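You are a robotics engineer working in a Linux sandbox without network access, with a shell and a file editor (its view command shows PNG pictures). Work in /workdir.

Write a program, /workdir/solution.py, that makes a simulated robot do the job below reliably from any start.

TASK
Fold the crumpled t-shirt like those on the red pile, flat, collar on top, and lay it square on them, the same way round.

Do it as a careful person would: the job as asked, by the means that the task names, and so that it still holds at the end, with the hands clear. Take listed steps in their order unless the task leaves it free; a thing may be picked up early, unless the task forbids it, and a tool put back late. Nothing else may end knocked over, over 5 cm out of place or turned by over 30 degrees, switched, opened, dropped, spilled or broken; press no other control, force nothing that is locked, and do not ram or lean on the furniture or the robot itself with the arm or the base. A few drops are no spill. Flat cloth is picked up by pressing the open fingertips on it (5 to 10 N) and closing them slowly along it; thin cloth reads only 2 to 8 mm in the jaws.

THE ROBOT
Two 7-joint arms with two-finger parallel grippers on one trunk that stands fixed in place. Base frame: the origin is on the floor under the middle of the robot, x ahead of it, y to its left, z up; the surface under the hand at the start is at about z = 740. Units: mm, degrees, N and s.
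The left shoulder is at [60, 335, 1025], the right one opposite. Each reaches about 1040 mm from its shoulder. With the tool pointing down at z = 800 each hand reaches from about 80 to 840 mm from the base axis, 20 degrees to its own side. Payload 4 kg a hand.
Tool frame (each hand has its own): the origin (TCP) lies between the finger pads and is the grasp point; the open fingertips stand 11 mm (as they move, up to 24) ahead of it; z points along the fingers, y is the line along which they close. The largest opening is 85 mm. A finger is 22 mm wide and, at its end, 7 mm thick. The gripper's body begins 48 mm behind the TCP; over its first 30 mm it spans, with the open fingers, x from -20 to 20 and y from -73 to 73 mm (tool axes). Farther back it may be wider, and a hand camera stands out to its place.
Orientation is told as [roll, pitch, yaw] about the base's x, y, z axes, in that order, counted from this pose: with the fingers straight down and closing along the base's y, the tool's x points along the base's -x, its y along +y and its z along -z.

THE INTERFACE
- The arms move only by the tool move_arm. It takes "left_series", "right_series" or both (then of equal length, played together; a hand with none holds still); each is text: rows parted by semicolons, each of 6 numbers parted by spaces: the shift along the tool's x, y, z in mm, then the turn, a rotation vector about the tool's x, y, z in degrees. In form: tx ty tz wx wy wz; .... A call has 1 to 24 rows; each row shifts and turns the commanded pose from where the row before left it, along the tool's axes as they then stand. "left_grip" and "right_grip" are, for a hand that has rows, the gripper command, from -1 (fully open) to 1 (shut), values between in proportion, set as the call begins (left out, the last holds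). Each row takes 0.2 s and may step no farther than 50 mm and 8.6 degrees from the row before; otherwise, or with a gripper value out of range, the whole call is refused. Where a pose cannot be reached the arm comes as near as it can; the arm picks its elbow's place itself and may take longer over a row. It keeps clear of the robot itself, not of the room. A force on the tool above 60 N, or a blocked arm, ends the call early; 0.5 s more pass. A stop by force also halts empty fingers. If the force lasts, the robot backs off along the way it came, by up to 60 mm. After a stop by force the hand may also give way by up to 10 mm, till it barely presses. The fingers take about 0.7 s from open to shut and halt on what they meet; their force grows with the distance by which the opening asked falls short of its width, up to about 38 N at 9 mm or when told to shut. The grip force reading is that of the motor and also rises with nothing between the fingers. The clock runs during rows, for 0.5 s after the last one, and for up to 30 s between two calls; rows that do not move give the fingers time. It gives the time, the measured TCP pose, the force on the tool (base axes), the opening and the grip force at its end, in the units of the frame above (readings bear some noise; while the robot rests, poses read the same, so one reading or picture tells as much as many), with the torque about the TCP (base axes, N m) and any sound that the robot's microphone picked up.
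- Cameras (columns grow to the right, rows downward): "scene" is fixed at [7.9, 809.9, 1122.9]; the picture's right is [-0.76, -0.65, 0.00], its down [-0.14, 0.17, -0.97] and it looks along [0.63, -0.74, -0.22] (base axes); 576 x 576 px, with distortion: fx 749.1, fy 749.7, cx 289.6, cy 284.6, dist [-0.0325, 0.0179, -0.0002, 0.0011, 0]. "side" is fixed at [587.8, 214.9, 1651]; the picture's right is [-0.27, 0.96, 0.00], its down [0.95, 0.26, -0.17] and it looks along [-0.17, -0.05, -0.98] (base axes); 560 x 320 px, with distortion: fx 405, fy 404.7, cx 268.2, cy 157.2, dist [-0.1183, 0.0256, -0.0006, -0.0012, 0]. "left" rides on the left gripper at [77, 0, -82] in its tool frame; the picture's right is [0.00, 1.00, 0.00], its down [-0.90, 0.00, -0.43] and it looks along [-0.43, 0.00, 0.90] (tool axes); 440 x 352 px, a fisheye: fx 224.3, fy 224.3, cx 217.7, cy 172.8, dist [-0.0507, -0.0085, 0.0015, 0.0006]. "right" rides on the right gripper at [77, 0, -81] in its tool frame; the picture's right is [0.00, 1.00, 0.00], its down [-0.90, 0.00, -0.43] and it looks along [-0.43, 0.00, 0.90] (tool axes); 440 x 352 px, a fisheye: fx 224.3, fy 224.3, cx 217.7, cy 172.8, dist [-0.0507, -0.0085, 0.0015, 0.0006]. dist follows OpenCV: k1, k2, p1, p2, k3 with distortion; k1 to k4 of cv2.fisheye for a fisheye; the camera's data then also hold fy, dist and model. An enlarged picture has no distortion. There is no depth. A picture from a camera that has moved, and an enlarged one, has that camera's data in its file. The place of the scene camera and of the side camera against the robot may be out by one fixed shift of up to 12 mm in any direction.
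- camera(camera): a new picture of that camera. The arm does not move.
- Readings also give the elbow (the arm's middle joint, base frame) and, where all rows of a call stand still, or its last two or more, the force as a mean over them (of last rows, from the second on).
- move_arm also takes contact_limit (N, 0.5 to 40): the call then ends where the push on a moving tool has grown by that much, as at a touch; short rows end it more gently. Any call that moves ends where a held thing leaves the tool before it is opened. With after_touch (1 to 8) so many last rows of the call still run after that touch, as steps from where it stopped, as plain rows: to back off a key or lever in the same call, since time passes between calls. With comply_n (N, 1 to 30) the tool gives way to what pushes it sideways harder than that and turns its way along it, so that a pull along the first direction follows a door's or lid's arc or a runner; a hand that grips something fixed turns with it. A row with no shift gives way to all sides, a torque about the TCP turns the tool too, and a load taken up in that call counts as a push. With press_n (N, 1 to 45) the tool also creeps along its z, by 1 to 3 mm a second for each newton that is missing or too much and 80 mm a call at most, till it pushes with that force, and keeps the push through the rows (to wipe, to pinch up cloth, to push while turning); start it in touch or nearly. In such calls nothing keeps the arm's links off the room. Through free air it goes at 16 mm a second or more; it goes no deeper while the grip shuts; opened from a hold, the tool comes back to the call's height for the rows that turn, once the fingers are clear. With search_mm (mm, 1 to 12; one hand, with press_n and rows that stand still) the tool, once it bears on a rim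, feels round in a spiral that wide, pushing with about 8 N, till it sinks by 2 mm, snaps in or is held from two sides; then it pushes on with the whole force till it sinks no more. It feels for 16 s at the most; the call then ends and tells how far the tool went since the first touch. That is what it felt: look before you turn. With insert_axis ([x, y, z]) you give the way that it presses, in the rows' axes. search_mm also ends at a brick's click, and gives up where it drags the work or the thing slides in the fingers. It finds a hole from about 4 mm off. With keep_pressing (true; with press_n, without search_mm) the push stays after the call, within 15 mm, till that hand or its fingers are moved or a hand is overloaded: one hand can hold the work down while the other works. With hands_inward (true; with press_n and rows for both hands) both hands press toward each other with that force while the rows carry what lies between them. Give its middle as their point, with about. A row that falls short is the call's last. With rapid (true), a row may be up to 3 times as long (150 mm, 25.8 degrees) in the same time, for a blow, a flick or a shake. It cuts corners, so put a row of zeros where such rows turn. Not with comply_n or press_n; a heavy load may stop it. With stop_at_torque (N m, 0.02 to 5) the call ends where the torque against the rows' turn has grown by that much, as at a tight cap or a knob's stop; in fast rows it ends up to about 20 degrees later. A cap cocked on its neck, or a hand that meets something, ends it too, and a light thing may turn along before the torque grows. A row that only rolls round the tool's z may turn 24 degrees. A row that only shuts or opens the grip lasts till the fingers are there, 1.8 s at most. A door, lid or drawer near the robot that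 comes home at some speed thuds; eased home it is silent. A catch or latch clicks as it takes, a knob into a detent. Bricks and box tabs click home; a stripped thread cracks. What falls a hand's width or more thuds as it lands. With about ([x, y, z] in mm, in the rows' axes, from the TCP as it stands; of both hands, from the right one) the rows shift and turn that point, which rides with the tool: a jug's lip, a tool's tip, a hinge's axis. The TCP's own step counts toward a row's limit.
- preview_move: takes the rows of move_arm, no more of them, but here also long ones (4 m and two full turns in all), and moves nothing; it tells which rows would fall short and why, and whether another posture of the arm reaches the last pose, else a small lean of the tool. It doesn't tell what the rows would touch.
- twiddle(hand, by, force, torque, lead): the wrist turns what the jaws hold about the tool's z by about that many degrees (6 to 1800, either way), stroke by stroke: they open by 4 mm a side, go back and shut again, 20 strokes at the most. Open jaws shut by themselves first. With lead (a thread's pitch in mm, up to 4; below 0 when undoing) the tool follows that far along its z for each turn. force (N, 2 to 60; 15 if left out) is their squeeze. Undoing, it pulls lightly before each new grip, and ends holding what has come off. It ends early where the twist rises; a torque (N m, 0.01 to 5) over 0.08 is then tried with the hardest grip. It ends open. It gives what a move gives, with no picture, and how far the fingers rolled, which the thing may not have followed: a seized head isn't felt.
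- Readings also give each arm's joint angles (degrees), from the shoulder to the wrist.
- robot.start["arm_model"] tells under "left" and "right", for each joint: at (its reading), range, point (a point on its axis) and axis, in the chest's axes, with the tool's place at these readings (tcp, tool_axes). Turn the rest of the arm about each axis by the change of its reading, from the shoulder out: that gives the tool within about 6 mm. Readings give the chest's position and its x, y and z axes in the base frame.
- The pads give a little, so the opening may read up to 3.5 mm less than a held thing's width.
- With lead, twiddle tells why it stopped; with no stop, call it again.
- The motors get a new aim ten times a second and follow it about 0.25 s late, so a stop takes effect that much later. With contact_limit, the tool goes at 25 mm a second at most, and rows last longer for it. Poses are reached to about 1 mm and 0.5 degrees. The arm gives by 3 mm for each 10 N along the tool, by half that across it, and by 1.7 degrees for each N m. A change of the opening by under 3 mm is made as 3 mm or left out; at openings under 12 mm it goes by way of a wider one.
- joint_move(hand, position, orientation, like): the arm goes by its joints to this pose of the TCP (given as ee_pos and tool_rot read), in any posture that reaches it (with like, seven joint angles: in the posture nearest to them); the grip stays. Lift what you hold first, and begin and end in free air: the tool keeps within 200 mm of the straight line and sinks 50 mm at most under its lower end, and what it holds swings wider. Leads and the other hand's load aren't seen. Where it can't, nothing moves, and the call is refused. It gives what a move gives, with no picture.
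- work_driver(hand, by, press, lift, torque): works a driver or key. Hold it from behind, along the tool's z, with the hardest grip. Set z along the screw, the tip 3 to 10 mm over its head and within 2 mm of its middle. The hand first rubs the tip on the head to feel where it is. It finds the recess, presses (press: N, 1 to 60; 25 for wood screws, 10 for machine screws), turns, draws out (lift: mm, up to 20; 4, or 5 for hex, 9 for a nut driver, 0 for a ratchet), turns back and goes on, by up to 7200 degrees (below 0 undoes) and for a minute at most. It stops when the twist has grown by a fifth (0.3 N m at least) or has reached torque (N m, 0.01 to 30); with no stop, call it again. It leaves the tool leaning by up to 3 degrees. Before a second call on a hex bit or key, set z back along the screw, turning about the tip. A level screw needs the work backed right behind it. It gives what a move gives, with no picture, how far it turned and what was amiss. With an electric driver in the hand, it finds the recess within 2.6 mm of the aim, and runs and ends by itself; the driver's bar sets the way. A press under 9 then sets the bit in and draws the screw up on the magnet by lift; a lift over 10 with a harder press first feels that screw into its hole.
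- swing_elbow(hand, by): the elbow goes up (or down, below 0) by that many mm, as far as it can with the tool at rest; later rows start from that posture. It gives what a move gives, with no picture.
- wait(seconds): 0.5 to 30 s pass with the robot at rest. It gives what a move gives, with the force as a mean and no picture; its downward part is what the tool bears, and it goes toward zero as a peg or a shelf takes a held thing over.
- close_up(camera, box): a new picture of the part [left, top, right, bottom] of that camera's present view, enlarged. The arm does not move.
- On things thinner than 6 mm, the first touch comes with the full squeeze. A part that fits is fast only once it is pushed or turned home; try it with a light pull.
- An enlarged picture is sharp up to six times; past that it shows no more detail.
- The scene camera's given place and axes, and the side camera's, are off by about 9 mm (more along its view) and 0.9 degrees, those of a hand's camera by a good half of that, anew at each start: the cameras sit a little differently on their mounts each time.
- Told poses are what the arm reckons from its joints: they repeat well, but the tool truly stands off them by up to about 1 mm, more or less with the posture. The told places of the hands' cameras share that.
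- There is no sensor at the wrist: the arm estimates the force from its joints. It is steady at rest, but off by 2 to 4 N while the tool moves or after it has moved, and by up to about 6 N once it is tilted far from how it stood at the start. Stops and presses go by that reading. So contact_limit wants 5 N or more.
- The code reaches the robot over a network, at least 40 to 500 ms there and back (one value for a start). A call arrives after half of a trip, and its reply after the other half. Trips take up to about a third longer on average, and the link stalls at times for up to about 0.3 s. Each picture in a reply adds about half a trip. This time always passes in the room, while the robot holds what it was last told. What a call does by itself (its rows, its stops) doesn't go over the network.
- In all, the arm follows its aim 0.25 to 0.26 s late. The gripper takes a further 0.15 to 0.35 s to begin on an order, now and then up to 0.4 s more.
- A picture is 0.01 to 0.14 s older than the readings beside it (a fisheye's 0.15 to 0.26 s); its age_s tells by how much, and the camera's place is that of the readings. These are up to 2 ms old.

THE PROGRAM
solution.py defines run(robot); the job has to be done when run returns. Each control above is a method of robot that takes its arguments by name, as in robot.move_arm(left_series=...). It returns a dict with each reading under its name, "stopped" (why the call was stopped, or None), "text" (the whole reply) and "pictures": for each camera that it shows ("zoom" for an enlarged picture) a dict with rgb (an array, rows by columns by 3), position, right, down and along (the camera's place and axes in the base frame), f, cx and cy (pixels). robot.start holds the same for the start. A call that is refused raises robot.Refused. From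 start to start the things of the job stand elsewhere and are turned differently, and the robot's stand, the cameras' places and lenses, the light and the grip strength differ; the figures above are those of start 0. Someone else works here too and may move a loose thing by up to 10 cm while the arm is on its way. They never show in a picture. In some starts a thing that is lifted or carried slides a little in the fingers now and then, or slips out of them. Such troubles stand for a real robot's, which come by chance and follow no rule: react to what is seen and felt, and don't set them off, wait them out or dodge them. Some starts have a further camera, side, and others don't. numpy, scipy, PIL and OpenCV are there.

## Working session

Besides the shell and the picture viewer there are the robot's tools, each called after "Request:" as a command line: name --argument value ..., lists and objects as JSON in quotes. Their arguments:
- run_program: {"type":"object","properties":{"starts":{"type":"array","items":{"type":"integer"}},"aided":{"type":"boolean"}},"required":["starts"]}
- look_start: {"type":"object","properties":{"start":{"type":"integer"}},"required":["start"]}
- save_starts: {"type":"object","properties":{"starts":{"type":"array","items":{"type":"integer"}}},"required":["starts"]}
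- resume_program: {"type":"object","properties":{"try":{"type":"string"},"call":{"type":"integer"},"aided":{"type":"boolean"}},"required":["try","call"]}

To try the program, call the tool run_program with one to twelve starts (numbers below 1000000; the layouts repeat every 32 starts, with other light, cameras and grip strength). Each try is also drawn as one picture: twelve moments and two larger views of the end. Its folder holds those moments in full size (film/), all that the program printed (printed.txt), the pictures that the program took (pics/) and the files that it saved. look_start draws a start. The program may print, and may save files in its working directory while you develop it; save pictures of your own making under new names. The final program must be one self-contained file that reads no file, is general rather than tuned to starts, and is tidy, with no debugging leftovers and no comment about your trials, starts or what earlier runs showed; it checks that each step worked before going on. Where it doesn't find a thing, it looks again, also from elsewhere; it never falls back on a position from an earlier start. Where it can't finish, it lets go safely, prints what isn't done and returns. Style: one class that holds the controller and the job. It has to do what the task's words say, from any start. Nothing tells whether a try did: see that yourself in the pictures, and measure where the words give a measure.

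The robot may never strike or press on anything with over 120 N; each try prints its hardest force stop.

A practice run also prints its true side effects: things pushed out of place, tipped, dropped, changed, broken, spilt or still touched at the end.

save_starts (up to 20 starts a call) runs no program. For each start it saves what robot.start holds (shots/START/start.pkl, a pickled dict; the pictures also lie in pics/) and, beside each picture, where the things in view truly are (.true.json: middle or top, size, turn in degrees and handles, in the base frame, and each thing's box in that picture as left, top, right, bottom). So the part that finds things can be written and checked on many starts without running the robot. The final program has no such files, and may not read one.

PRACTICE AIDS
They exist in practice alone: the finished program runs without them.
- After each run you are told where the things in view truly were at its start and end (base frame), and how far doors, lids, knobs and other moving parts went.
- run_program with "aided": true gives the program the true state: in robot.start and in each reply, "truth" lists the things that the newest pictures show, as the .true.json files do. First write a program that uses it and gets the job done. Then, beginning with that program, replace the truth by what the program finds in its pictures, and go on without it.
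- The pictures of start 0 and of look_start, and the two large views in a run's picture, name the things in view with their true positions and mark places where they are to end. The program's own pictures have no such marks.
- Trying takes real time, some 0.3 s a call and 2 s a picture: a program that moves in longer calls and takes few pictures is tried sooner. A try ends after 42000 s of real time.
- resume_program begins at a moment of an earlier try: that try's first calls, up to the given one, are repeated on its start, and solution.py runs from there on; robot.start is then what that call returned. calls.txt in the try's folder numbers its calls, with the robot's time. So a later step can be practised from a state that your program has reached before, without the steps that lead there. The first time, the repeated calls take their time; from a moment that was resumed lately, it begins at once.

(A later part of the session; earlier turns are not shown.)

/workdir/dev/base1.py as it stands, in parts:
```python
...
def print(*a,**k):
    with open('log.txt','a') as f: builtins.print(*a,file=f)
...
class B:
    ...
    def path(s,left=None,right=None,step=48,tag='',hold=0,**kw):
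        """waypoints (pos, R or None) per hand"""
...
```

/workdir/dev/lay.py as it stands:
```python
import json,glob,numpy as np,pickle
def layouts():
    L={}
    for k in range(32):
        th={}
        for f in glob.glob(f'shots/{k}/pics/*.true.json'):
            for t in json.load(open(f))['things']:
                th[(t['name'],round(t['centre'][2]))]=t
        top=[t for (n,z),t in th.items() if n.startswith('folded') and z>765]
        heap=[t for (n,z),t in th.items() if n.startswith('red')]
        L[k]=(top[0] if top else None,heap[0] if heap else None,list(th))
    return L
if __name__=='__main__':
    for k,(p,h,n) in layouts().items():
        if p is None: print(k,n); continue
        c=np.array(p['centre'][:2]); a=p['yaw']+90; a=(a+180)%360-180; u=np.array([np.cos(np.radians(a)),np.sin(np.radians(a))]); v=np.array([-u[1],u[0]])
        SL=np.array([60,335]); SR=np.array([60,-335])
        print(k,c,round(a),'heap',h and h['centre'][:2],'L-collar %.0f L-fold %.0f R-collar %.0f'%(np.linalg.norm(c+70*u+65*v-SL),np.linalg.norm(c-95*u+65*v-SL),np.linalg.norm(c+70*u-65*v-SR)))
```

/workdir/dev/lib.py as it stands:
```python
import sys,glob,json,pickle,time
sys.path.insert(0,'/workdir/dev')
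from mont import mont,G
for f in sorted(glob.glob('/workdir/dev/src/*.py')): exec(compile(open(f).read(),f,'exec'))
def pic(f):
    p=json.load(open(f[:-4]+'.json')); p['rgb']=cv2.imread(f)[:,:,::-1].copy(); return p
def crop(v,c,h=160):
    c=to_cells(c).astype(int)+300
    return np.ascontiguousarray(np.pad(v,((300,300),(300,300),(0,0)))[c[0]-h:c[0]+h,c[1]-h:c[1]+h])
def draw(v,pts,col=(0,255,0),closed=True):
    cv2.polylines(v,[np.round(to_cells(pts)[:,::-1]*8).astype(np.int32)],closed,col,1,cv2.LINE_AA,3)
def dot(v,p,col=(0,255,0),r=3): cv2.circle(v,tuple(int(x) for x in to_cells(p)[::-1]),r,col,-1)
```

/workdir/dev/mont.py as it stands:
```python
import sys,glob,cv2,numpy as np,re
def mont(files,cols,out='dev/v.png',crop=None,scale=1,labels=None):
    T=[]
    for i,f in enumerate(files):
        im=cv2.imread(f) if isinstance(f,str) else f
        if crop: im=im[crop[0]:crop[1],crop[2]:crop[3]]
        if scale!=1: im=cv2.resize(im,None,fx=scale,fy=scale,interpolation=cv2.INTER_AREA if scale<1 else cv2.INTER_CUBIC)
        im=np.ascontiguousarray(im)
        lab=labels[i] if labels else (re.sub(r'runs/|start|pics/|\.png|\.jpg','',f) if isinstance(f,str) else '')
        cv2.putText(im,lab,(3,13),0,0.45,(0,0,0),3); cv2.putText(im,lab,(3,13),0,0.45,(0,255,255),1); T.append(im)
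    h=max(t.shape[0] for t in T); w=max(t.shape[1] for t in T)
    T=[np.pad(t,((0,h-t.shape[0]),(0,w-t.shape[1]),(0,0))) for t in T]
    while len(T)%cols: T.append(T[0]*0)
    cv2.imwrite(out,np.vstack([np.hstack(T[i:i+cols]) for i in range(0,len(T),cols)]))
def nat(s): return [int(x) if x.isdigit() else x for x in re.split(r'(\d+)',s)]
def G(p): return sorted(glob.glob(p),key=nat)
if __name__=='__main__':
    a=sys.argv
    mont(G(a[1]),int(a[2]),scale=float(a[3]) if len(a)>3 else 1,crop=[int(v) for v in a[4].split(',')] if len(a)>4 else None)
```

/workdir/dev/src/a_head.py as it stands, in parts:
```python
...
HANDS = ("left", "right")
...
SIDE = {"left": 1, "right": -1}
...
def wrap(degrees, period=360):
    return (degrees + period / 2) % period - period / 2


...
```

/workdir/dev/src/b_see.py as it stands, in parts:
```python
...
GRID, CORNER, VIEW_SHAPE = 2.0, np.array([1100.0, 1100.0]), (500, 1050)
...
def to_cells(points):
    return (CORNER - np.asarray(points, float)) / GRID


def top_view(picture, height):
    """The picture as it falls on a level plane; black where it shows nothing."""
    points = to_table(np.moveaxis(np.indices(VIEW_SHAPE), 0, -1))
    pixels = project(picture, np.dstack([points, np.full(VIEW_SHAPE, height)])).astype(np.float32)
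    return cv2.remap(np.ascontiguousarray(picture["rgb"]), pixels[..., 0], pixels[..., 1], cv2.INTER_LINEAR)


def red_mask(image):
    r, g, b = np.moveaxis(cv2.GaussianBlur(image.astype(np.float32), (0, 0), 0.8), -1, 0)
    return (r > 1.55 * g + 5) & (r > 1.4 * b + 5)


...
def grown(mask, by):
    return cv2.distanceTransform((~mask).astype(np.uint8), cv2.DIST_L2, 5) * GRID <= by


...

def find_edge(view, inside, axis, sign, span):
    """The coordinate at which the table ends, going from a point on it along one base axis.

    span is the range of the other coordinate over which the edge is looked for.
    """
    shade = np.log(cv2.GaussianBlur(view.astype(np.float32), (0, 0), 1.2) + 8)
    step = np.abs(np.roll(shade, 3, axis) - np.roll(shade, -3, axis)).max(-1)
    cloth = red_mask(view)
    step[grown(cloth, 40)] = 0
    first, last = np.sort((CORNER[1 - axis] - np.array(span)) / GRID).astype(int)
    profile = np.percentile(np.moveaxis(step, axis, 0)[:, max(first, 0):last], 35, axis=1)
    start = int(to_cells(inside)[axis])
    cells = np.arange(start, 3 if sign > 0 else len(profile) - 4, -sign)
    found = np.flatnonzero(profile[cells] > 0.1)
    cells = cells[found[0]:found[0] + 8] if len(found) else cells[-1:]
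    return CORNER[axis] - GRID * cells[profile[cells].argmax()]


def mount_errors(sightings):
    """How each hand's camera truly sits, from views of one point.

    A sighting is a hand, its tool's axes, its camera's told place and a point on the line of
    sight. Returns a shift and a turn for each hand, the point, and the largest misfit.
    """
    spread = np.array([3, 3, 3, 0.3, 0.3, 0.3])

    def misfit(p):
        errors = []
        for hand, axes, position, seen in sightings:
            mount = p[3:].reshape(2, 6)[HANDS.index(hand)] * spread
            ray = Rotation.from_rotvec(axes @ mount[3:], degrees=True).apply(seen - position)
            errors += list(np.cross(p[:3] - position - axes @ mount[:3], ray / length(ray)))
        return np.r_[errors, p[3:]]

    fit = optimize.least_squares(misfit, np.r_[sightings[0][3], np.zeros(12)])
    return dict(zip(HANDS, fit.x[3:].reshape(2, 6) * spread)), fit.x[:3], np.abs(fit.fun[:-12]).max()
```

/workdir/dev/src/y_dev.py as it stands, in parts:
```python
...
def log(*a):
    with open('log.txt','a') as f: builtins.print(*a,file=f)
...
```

View /workdir/dev/v.png

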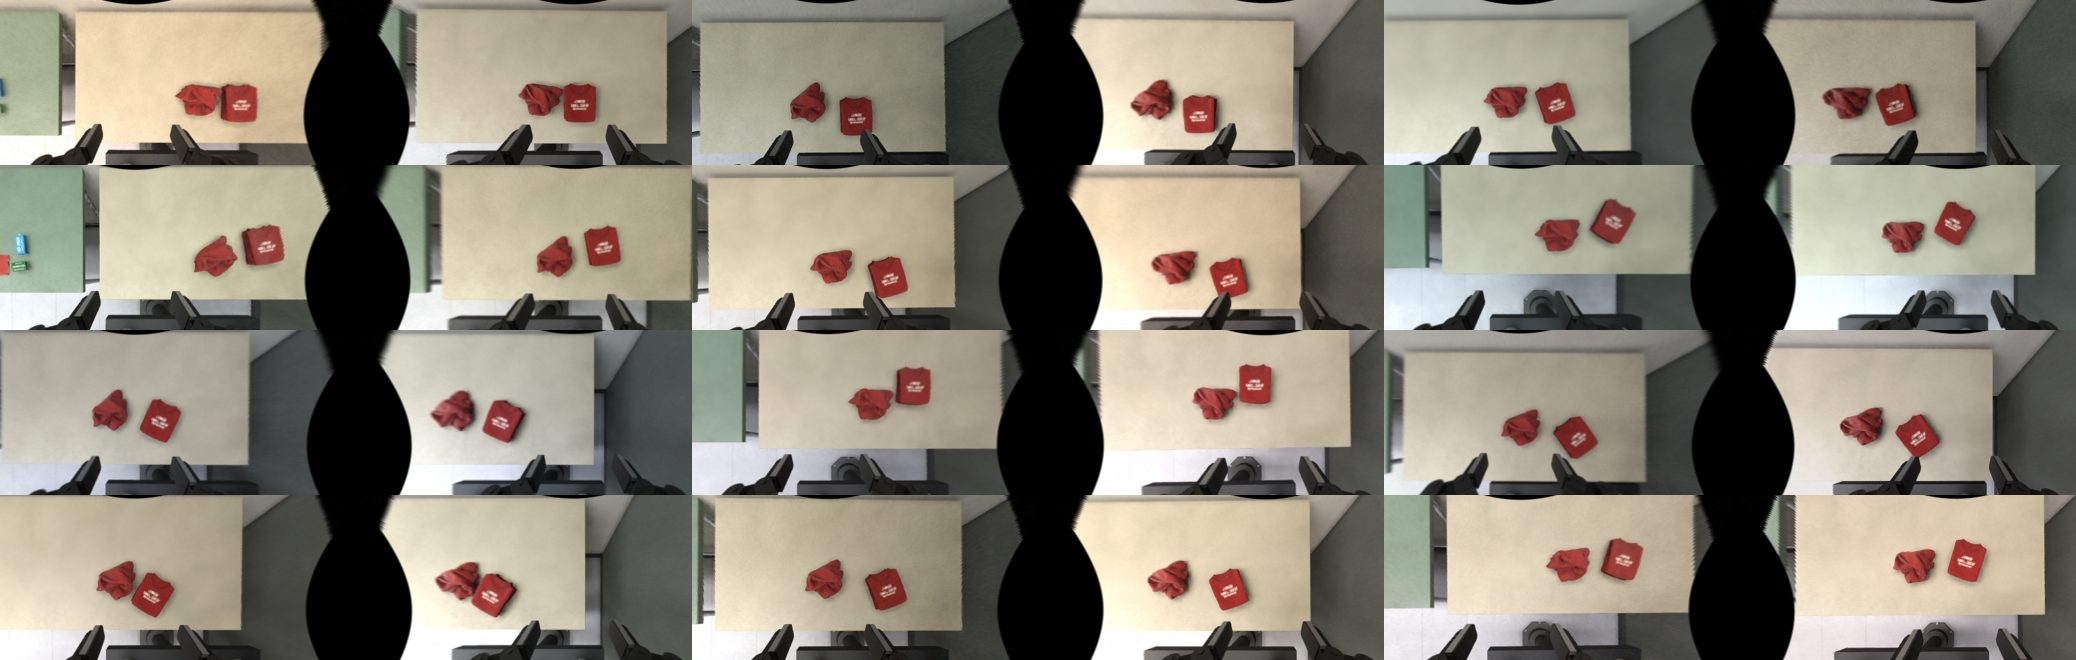

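```bash
cd /workdir && python3 - <<'P'
s=open('dev/src/b_see.py').read()
a=s.index('def find_edge'); b=s.index('def mount_errors')
s=s[:a]+'''def find_edge(views, inside, axis, sign, span):
    """The coordinate at which the table ends, going from a point on it along one base axis.

    span is the range of the other coordinate over which the edge is looked for.
    """
    first, last = np.sort((CORNER[1 - axis] - np.array(span)) / GRID).astype(int)
    steps = []
    for view in views:
        shade = np.log(cv2.GaussianBlur(view.astype(np.float32), (0, 0), 1.5) + 8)
        step = np.abs(np.roll(shade, 4, axis) - np.roll(shade, -4, axis)).max(-1)
        steps.append(np.where(grown(red_mask(view), 40) | grown(view.max(-1) == 0, 16), 0, step))
    profile = np.percentile(np.moveaxis(np.max(steps, 0), axis, 0)[:, max(first, 0):last], 30, axis=1)
    cells = np.arange(int(to_cells(inside)[axis]), 4 if sign > 0 else len(profile) - 5, -sign)
    found = np.flatnonzero(profile[cells] > 0.06)
    cells = cells[found[0]:found[0] + 9] if len(found) else cells[-1:]
    return CORNER[axis] - GRID * cells[profile[cells].argmax()]


'''+s[b:]
s=s.replace("cv2.DIST_L2, 5) * GRID <= by","cv2.DIST_L2, 5) <= by / GRID")
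open('dev/src/b_see.py','w').write(s)
P
cat > dev/t.py <<'P'
import sys; sys.path.insert(0,'dev')
from lib import *
from lay import layouts
L=layouts(); E={}
for d in G('runs/014_start*')+G('runs/015_start*'):
    k=int(d.split('start')[1])
    V={h:top_view(pic([f for f in G(f'{d}/pics/*_{h}.png') if '000_' not in f][0]),740) for h in HANDS}
    c=np.array(L[k][0]['centre'][:2])
    l,r=(find_edge([V[h]],c,1,SIDE[h],(c[0]-80,c[0]+250)) for h in HANDS)
    n,f=(find_edge(V.values(),c,0,s,(r,l)) for s in(-1,1))
    print(k,l,r,l-r,n,f,f-n,'pile',c,wrap(L[k][0]['yaw']+90)); E[k]=(np.array([[n,r],[n+800,r+1495]]),c,wrap(L[k][0]['yaw']+90))
pickle.dump(E,open('dev/E.pkl','wb'))
P
python3 dev/t.py
```

```text
0 992.0 -498.0 1490.0 284.0 1090.0 806.0 pile [595. -15.] -6.0
1 694.0 -798.0 1492.0 180.0 978.0 798.0 pile [ 396. -361.] -19.0
2 732.0 -738.0 1470.0 324.0 1090.0 766.0 pile [ 640. -241.] 30.0
3 998.0 -500.0 1498.0 178.0 974.0 796.0 pile [428. -31.] 5.0
4 702.0 -794.0 1496.0 180.0 980.0 800.0 pile [ 530. -348.] -33.0
5 750.0 -746.0 1496.0 230.0 1090.0 860.0 pile [ 599. -186.] -3.0
6 940.0 -556.0 1496.0 334.0 1090.0 756.0 pile [650. -76.] -32.0
7 1090.0 -344.0 1434.0 284.0 1090.0 806.0 pile [617. 122.] -21.0
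8 694.0 -790.0 1484.0 278.0 1090.0 812.0 pile [ 520. -338.] -22.0
9 1090.0 -394.0 1484.0 182.0 974.0 792.0 pile [400.  86.] -27.0
10 1006.0 -500.0 1506.0 284.0 1090.0 806.0 pile [487.  22.] -5.0
11 644.0 -840.0 1484.0 236.0 1090.0 854.0 pile [ 544. -444.] 22.0
12 644.0 -844.0 1488.0 232.0 1028.0 796.0 pile [ 471. -324.] 0.0
14 1052.0 -444.0 1496.0 200.0 964.0 764.0 pile [401. 106.] 2.0
15 1090.0 -390.0 1480.0 174.0 976.0 802.0 pile [471.  64.] 18.0
16 500.0 -988.0 1488.0 284.0 1086.0 802.0 pile [ 599. -455.] 10.0
18 1000.0 -496.0 1496.0 224.0 1024.0 800.0 pile [419. -75.] 15.0
20 756.0 -750.0 1506.0 434.0 1090.0 656.0 pile [ 732. -260.] -28.0
21 1090.0 -402.0 1492.0 288.0 1070.0 782.0 pile [542. 136.] -24.0
24 696.0 -792.0 1488.0 376.0 1090.0 714.0 pile [ 754. -232.] -2.0
25 986.0 -496.0 1482.0 182.0 962.0 780.0 pile [453. -54.] 36.0
26 1090.0 -348.0 1438.0 286.0 1086.0 800.0 pile [489. 186.] -31.0
27 964.0 -550.0 1514.0 278.0 1062.0 784.0 pile [530. -66.] 21.0
29 720.0 -806.0 1526.0 380.0 1090.0 710.0 pile [ 696. -333.] -17.0
```

```bash
cd /workdir && for k in 1 8 13 30 31 23; do echo == 005 $k; grep -E 'lift|stretch|rest|^D|shut|pinch| lay' runs/005_start$k/log.txt | tail -12 | cut -c1-210 | sed 's/  */ /g'; done 2>&1 | head -60; for k in 30 11 5; do echo == 006 $k; grep -E 'lift|fling|^two|!| lay' runs/006_start$k/log.txt | head -8| cut -c1-210| sed 's/  */ /g'; done
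```

```text
== 005 1
[ 498.6] #24 t=58.6 lift (14 rows) stop=stopped in row 3 (left hand): the held thing left the tool; the commanded pose is now the measured one l:[641.3, 211.2, 858.6] [1.4, 1.3, -107.2] F[1.2, -1.3, -2.9] w0.0 
[ 691.9] #25 t=75.2 stretch (11 rows) stop=None l:[679.4, 359.1, 1230.6] [0.0, 40.1, 169.9] F[0.5, -1.9, -0.4] w0.0 q[20, 18, 45, 68, -35, 64, 34] r:[680.3, -79.3, 1229.6] [-0.3, 39.9, -170.3] F[-0.5, 1.5, -1.8
[ 702.2] #26 t=76.1 rest stop=None l:[679.6, 359.2, 1230.4] [0.0, 40.0, 170.0] F[0.5, -1.6, -1.6] w0.0 q[21, 18, 45, 68, -34, 64, 34] r:[680.1, -79.1, 1230.0] [-0.3, 39.9, -170.3] F[-0.6, 1.6, -1.7] w3.5 q[28, 
D 428.3002851926975
[ 752.1] #28 t=80.0 lay (16 rows) stop=None l:[349.5, 353.2, 780.0] [-0.1, 0.2, 170.0] F[2.7, -0.4, -1.0] w0.0 q[18, 31, 30, 136, -45, 22, 61] r:[351.1, -76.6, 779.5] [0.4, 0.2, -169.8] F[0.4, 0.4, 0.2] w3.5 q[
[ 906.4] #36 t=96.0 shut stop=None l:[421.2, 12.6, 768.1] [-0.2, 0.2, 107.0] F[-0.3, -1.7, 6.7] w3.5 q[55, 45, 22, 100, -25, 39, 53] r:[736.1, -74.2, 767.2] [0.1, 3.2, -176.0] F[-0.5, 1.3, 7.1] w4.5 q[21, 72, 1
D 326.64391927602145
[ 941.2] #37 t=99.5 lift (14 rows) stop=None l:[680.6, 302.3, 1224.7] [-0.3, 39.7, 169.3] F[1.9, -1.4, -1.1] w2.8 q[31, 18, 49, 69, -32, 62, 28] r:[681.7, -23.9, 1225.1] [-0.1, 39.7, -169.9] F[-1.0, 1.4, -0.2] 
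[ 965.5] #38 t=102.4 stretch (2 rows) stop=stopped in row 2 (right hand): the force on the tool changed by as much as was asked; the commanded pose now lies on the row's line, as far along as the tool got l:[68
[ 973.7] #39 t=103.3 rest stop=None l:[680.4, 348.2, 1229.0] [0.5, 40.0, 170.1] F[-0.2, -3.5, -2.6] w2.8 q[23, 18, 48, 68, -35, 64, 34] r:[679.5, -69.7, 1229.0] [-0.5, 39.8, -170.2] F[-0.8, 4.3, -0.8] w3.5 q[30
D 407.9009691302474
[1007.1] #41 t=107.2 lay (16 rows) stop=None l:[349.0, 344.7, 779.6] [-0.3, 0.2, 170.1] F[0.9, -3.2, -0.5] w2.8 q[20, 31, 31, 136, -45, 21, 60] r:[351.6, -67.7, 779.0] [0.5, 0.1, -170.3] F[0.6, 3.3, 0.1] w3.5 q
== 005 8
[ 601.2] #24 t=60.0 lift (13 rows) stop=None l:[678.8, 355.9, 1226.8] [0.6, 40.3, 170.4] F[-1.3, 0.3, 0.1] w2.0 q[10, 16, 27, 69, -26, 60, 29] r:[678.8, -75.6, 1230.6] [-0.1, 40.3, -170.2] F[-0.7, 0.3, -0.1] w2
[ 625.5] #25 t=62.4 stretch (1 rows) stop=stopped in row 1 (left hand): the force on the tool changed by as much as was asked; the commanded pose now lies on the row's line, as far along as the tool got l:[680.
[ 634.6] #26 t=63.3 rest stop=None l:[680.2, 390.2, 1229.5] [0.0, 39.9, 169.8] F[-1.2, -3.7, 0.3] w2.0 q[4, 17, 27, 66, -29, 63, 33] r:[680.2, -110.2, 1229.8] [-0.1, 39.9, -170.1] F[-1.3, 2.8, 0.0] w2.9 q[21, 2
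D 490.4
[ 677.4] #28 t=67.2 lay (16 rows) stop=None l:[349.4, 387.6, 780.4] [-0.1, 0.0, 170.0] F[-0.1, -3.5, 1.5] w2.0 q[1, 29, 17, 134, -28, 18, 50] r:[350.0, -105.4, 780.7] [-0.1, 0.0, -170.0] F[0.1, 4.3, 0.6] w2.9 q
[ 793.2] #36 t=81.2 shut stop=None l:[352.4, 350.8, 769.3] [0.0, 0.0, 95.9] F[-0.7, -0.9, 6.7] w2.0 q[-8, 31, -5, 134, 12, 14, 76] r:[610.3, 49.6, 765.9] [-0.1, 0.2, 164.7] F[-1.4, 0.7, 7.4] w0.0 q[35, 64, 2, 4
D 396.5272373999042
[ 831.5] #37 t=85.1 lift (13 rows) stop=None l:[678.5, 339.0, 1226.4] [0.0, 40.1, 170.2] F[-1.9, -0.3, 0.0] w2.0 q[-9, 15, -5, 68, -9, 57, 17] r:[679.8, -57.4, 1225.4] [0.2, 40.1, -169.7] F[-2.0, 2.2, 0.4] w0.0
[ 861.0] #38 t=88.9 stretch (2 rows) stop=None l:[680.4, 397.5, 1232.2] [-0.1, 40.1, 170.2] F[-1.8, -0.7, 0.2] w2.0 q[-17, 17, -5, 65, -14, 60, 25] r:[679.5, -117.6, 1230.0] [-0.4, 40.0, -170.6] F[0.1, 2.6, -0.
[ 868.8] #39 t=89.8 rest stop=None l:[680.3, 397.6, 1232.0] [-0.1, 40.1, 170.2] F[-1.9, -0.7, 0.5] w2.0 q[-17, 17, -5, 65, -14, 60, 25] r:[679.9, -118.2, 1230.0] [-0.4, 40.0, -170.6] F[0.2, 2.3, -0.2] w0.0 q[24
D 505.8001550988523
[ 909.1] #41 t=94.5 lay (16 rows) stop=None l:[349.2, 395.4, 779.9] [0.0, -0.2, 169.8] F[-0.4, -1.5, -0.8] w2.0 q[-13, 29, 0, 133, 0, 16, 22] r:[349.6, -116.4, 781.2] [0.3, -0.2, -169.9] F[0.5, 2.6, 0.8] w0.0 q
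== 005 13
[ 598.2] #24 t=61.8 lift (13 rows) stop=None l:[677.5, 315.6, 1228.4] [-0.4, 40.3, 169.9] F[-2.5, -0.2, -0.7] w2.4 q[15, 15, 25, 69, -20, 58, 22] r:[679.7, -39.1, 1231.3] [0.0, 40.1, -170.2] F[-0.4, 2.0, 0.9] w
[ 627.8] #25 t=64.3 stretch (1 rows) stop=stopped in row 1 (left hand): the force on the tool changed by as much as was asked; the commanded pose now lies on the row's line, as far along as the tool got l:[680.
[ 640.2] #26 t=65.4 rest stop=None l:[680.7, 346.4, 1228.8] [0.4, 40.0, 169.9] F[-2.8, -2.5, -1.0] w2.4 q[9, 16, 24, 67, -24, 61, 27] r:[679.2, -66.7, 1229.4] [-0.2, 40.1, -169.7] F[-0.8, 4.8, 0.6] w3.6 q[28, 2
D 403.1027233025703
[ 699.7] #28 t=69.5 lay (16 rows) stop=None l:[347.0, 344.7, 781.5] [-0.2, -0.3, 170.3] F[0.3, -1.7, -0.9] w2.4 q[9, 29, 16, 135, -25, 17, 38] r:[351.8, -60.9, 781.4] [-0.2, 0.1, -170.4] F[-1.5, 4.3, 0.4] w3.6 
[ 807.7] #34 t=78.3 shut stop=None l:[564.0, 62.3, 772.2] [0.1, -0.2, 178.4] F[0.0, 4.0, 1.7] w0.0 q[36, 52, 16, 78, -17, 51, -13] r:[351.0, -62.2, 780.4] [0.2, -0.1, -170.5] F[-0.9, 0.3, -1.0] w3.3 q[40, 35, -
D 246.71694307444716
[ 849.9] #35 t=82.4 lift (13 rows) stop=None l:[679.0, 263.1, 1230.1] [-0.3, 40.2, 169.9] F[-3.1, 0.2, -0.8] w0.0 q[19, 15, 22, 68, -14, 57, 13] r:[679.3, 15.9, 1228.8] [0.2, 40.0, -170.0] F[-0.7, 0.8, 0.8] w3.
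[ 875.5] #36 t=86.2 stretch (2 rows) stop=None l:[680.1, 322.9, 1230.6] [0.2, 39.8, 170.2] F[-2.3, 0.2, -1.8] w0.0 q[11, 15, 21, 67, -20, 60, 22] r:[680.1, -43.3, 1231.2] [0.2, 40.0, -170.0] F[-0.6, 2.6, 0.1] w
[ 880.7] #37 t=87.3 rest stop=None l:[680.1, 322.9, 1230.5] [0.2, 39.8, 170.2] F[-2.2, 0.2, -1.8] w0.0 q[11, 15, 21, 67, -20, 60, 22] r:[680.2, -43.2, 1231.0] [0.2, 40.0, -170.0] F[-0.5, 2.6, 0.1] w3.3 q[32, 26
D 356.10001365747036
[ 916.9] #39 t=91.4 lay (16 rows) stop=None l:[350.2, 319.1, 779.4] [-0.2, 0.2, 169.8] F[-0.2, 2.6, 0.0] w0.0 q[12, 29, 13, 135, -22, 16, 31] r:[350.3, -37.4, 780.8] [-0.5, 0.3, -170.0] F[0.2, 0.2, 0.3] w3.3 q[
== 005 30
[ 653.0] #24 t=70.9 lift (11 rows) stop=None l:[678.8, 329.2, 1227.0] [-0.4, 39.7, 169.9] F[-3.7, -1.7, -4.7] w2.8 q[-9, 15, -7, 67, -7, 57, 14] r:[678.7, -51.1, 1231.2] [-0.1, 40.2, -169.9] F[-0.5, -0.3, 0.2] 
[ 683.8] #25 t=73.7 stretch (1 rows) stop=stopped in row 1 (right hand): the force on the tool changed by as much as was asked; the commanded pose now lies on the row's line, as far along as the tool got l:[680
[ 695.1] #26 t=75.1 rest stop=None l:[679.7, 358.4, 1229.5] [0.0, 40.1, 169.4] F[-5.6, -5.3, -3.1] w2.4 q[-14, 16, -8, 67, -10, 58, 20] r:[679.0, -79.0, 1229.4] [-0.5, 40.1, -169.6] F[0.0, 4.4, 0.9] w3.2 q[24, 
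D 427.4005601276706
[ 746.0] #28 t=79.9 lay (16 rows) stop=None l:[350.9, 352.9, 779.6] [0.0, 0.1, 170.6] F[-0.7, -4.0, -0.4] w2.4 q[-6, 29, -1, 135, 2, 15, 11] r:[351.2, -74.2, 781.4] [0.2, 0.4, -170.6] F[-0.6, 2.4, 2.1] w3.2 q[3
[ 864.4] #34 t=91.7 shut stop=None l:[592.9, 196.4, 766.3] [0.2, 0.0, -172.9] F[-4.6, -2.3, 7.5] w1.6 q[10, 50, -5, 83, 5, 46, -25] r:[350.3, -75.5, 780.7] [0.4, 0.2, -170.7] F[-0.7, -0.4, 1.1] w3.2 q[38, 35, -
D 364.39589734243714
[ 899.1] #35 t=95.4 lift (13 rows) stop=None l:[679.6, 322.4, 1225.3] [0.0, 39.7, 169.8] F[-2.2, -1.5, -4.1] w1.2 q[-12, 16, -12, 67, -4, 57, 12] r:[682.7, -41.7, 1228.8] [-0.2, 39.7, -170.1] F[-1.0, 0.8, -0.8]
[ 926.8] #36 t=99.0 stretch (2 rows) stop=stopped in row 2 (right hand): the force on the tool changed by as much as was asked; the commanded pose now lies on the row's line, as far along as the tool got l:[679
[ 934.1] #37 t=100.4 rest stop=None l:[680.0, 373.5, 1229.3] [0.1, 40.4, 170.2] F[-1.7, -2.8, -2.6] w0.0 q[-19, 16, -12, 66, -9, 58, 20] r:[680.0, -94.8, 1228.8] [0.1, 40.0, -170.2] F[0.5, 0.9, -0.9] w2.8 q[25,
D 458.3
[ 962.0] #39 t=105.2 lay (16 rows) stop=None l:[348.4, 371.3, 781.4] [0.0, 0.0, 170.0] F[-2.6, 0.2, -1.2] w0.0 q[-11, 29, -3, 134, 6, 16, 12] r:[349.2, -91.0, 781.1] [0.2, 0.1, -169.8] F[-0.2, 0.5, 0.1] w2.8 q[
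== 005 31
[ 681.3] #24 t=58.2 lift (13 rows) stop=None l:[680.8, 307.6, 1225.7] [0.5, 39.7, 170.3] F[-1.2, -1.5, -1.0] w4.0 q[11, 15, 20, 68, -18, 58, 19] r:[681.5, -25.2, 1228.0] [0.6, 39.6, -169.9] F[3.8, 1.8, 0.7] w3.
[ 709.5] #25 t=59.8 stretch (1 rows) stop=stopped in row 1 (left hand): the force on the tool changed by as much as was asked; the commanded pose now lies on the row's line, as far along as the tool got l:[681.
[ 725.4] #26 t=60.8 rest stop=None l:[680.8, 317.1, 1226.2] [0.5, 40.0, 170.3] F[-0.1, -4.5, -1.3] w4.5 q[10, 15, 19, 68, -19, 58, 21] r:[679.2, -36.0, 1229.2] [0.0, 40.1, -169.6] F[2.4, 4.7, -0.9] w3.5 q[30, 2
D 343.10362501679305
[ 790.6] #28 t=64.7 lay (16 rows) stop=None l:[348.0, 316.5, 781.2] [-0.2, -0.2, 170.4] F[2.0, -3.6, 0.7] w4.0 q[11, 29, 11, 135, -18, 17, 26] r:[351.5, -29.6, 782.1] [-0.1, 0.0, -170.4] F[0.4, 4.0, -1.4] w3.5 
[ 894.9] #36 t=77.1 shut stop=None l:[336.5, 340.9, 768.5] [-0.1, -0.2, 120.0] F[-2.3, 1.6, 6.7] w1.5 q[-1, 30, 0, 138, -1, 11, 63] r:[501.1, 56.7, 766.1] [-0.4, 0.6, 172.2] F[1.1, -0.4, 8.2] w0.0 q[41, 53, 0, 
D 328.42472501320606
== 006 30
[ 259.4] #9 t=38.6 hang lay (37 rows) stop=None l:[400.1, 616.1, 1149.8] [0.1, 0.0, -180.0] F[-3.2, 0.0, -0.9] w85.2 q[-33, 18, 10, 65, -3, 96, 43] r:[500.3, -124.7, 781.0] [-0.1, 0.0, -180.0] F[-0.4, -1.1, 1.8
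two 440 289.45840806582214 -14.996444850839111 {'left': 45.60355514916088, 'right': -14.896444850839117}
[ 548.6] #15 t=52.6 lift (13 rows) stop=stopped in row 13 (left hand): the arm was blocked; the commanded pose is now the measured one l:[709.6, 289.3, 1095.1] [17.6, 10.1, -134.7] F[-3.8, -12.9, -0.9] w4.0 q[1
 ! stops so far: 1
 ! stopped in row 13 (left hand): the arm was blocked; the commanded pose is now the measured one
[ 600.9] #16 t=56.0 lay (12 rows) stop=None l:[339.7, 331.6, 776.8] [0.7, -0.9, -134.3] F[-1.4, -39.4, 1.0] w2.8 q[7, 29, 12, 137, -28, 15, -15] r:[347.5, -94.7, 781.4] [-2.4, 0.7, 164.5] F[-0.4, 38.3, 1.3] w6.
 ! stops so far: 1
 ! stops so far: 1
== 006 11
[ 181.2] #9 t=31.5 hang lay (37 rows) stop=None l:[400.7, 610.6, 1149.6] [0.1, -0.2, -179.9] F[0.3, 2.0, 0.4] w85.1 q[-34, 17, 8, 65, -2, 96, 41] r:[498.7, -129.5, 781.3] [-0.1, 0.2, 179.8] F[1.1, -0.8, -1.5] w
two 440 279.83087749567596 -8.715028331199562 {'left': -15.41502833119955, 'right': -8.815028331199557}
[ 369.3] #15 t=42.1 lift (9 rows) stop=None l:[418.4, 312.4, 1123.2] [-3.8, 18.9, 162.3] F[-2.9, -31.3, 0.7] w6.5 q[-2, -7, -3, 102, -2, 66, 17] r:[416.9, -92.4, 1132.0] [-13.2, 17.2, 169.5] F[2.7, 27.9, -2.5] 
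[ 413.2] #16 t=44.5 fling (8 rows) stop=None l:[341.6, 343.6, 779.2] [-0.3, 0.1, 165.5] F[-0.7, -30.3, 2.6] w6.5 q[-4, 28, -1, 136, 4, 14, 12] r:[345.6, -122.3, 782.5] [-0.6, 0.6, 170.4] F[1.9, 30.2, 0.9] w4.9 
== 006 5
[ 241.1] #9 t=35.3 hang lay (38 rows) stop=None l:[397.7, 753.8, 1149.6] [-0.1, -0.1, -179.9] F[-0.2, 0.7, -0.4] w85.2 q[-46, 34, 13, 39, -7, 106, 55] r:[449.3, -69.3, 766.4] [1.2, -2.9, 174.8] F[0.8, 11.1, 52.
two 470 224.00270087657424 -0.28136094129678213 {'left': 5.1186390587032236, 'right': -5.481360941296771}
[ 613.9] #15 t=50.8 lift (13 rows) stop=stopped in row 11 (left hand): the arm was blocked; the commanded pose is now the measured one l:[579.3, 340.3, 1042.9] [11.2, 15.1, -171.8] F[-4.0, -14.4, -1.3] w2.0 q[-
 ! stops so far: 1
 ! stopped in row 11 (left hand): the arm was blocked; the commanded pose is now the measured one
[ 636.8] #16 t=52.7 lay (10 rows) stop=stopped in row 7 (left hand): the arm was blocked; the commanded pose is now the measured one l:[483.4, 387.7, 905.0] [10.9, 4.4, -170.0] F[-0.3, -9.6, -1.3] w2.0 q[-14, 2
 ! stops so far: 2
 ! stopped in row 7 (left hand): the arm was blocked; the commanded pose is now the measured one
```

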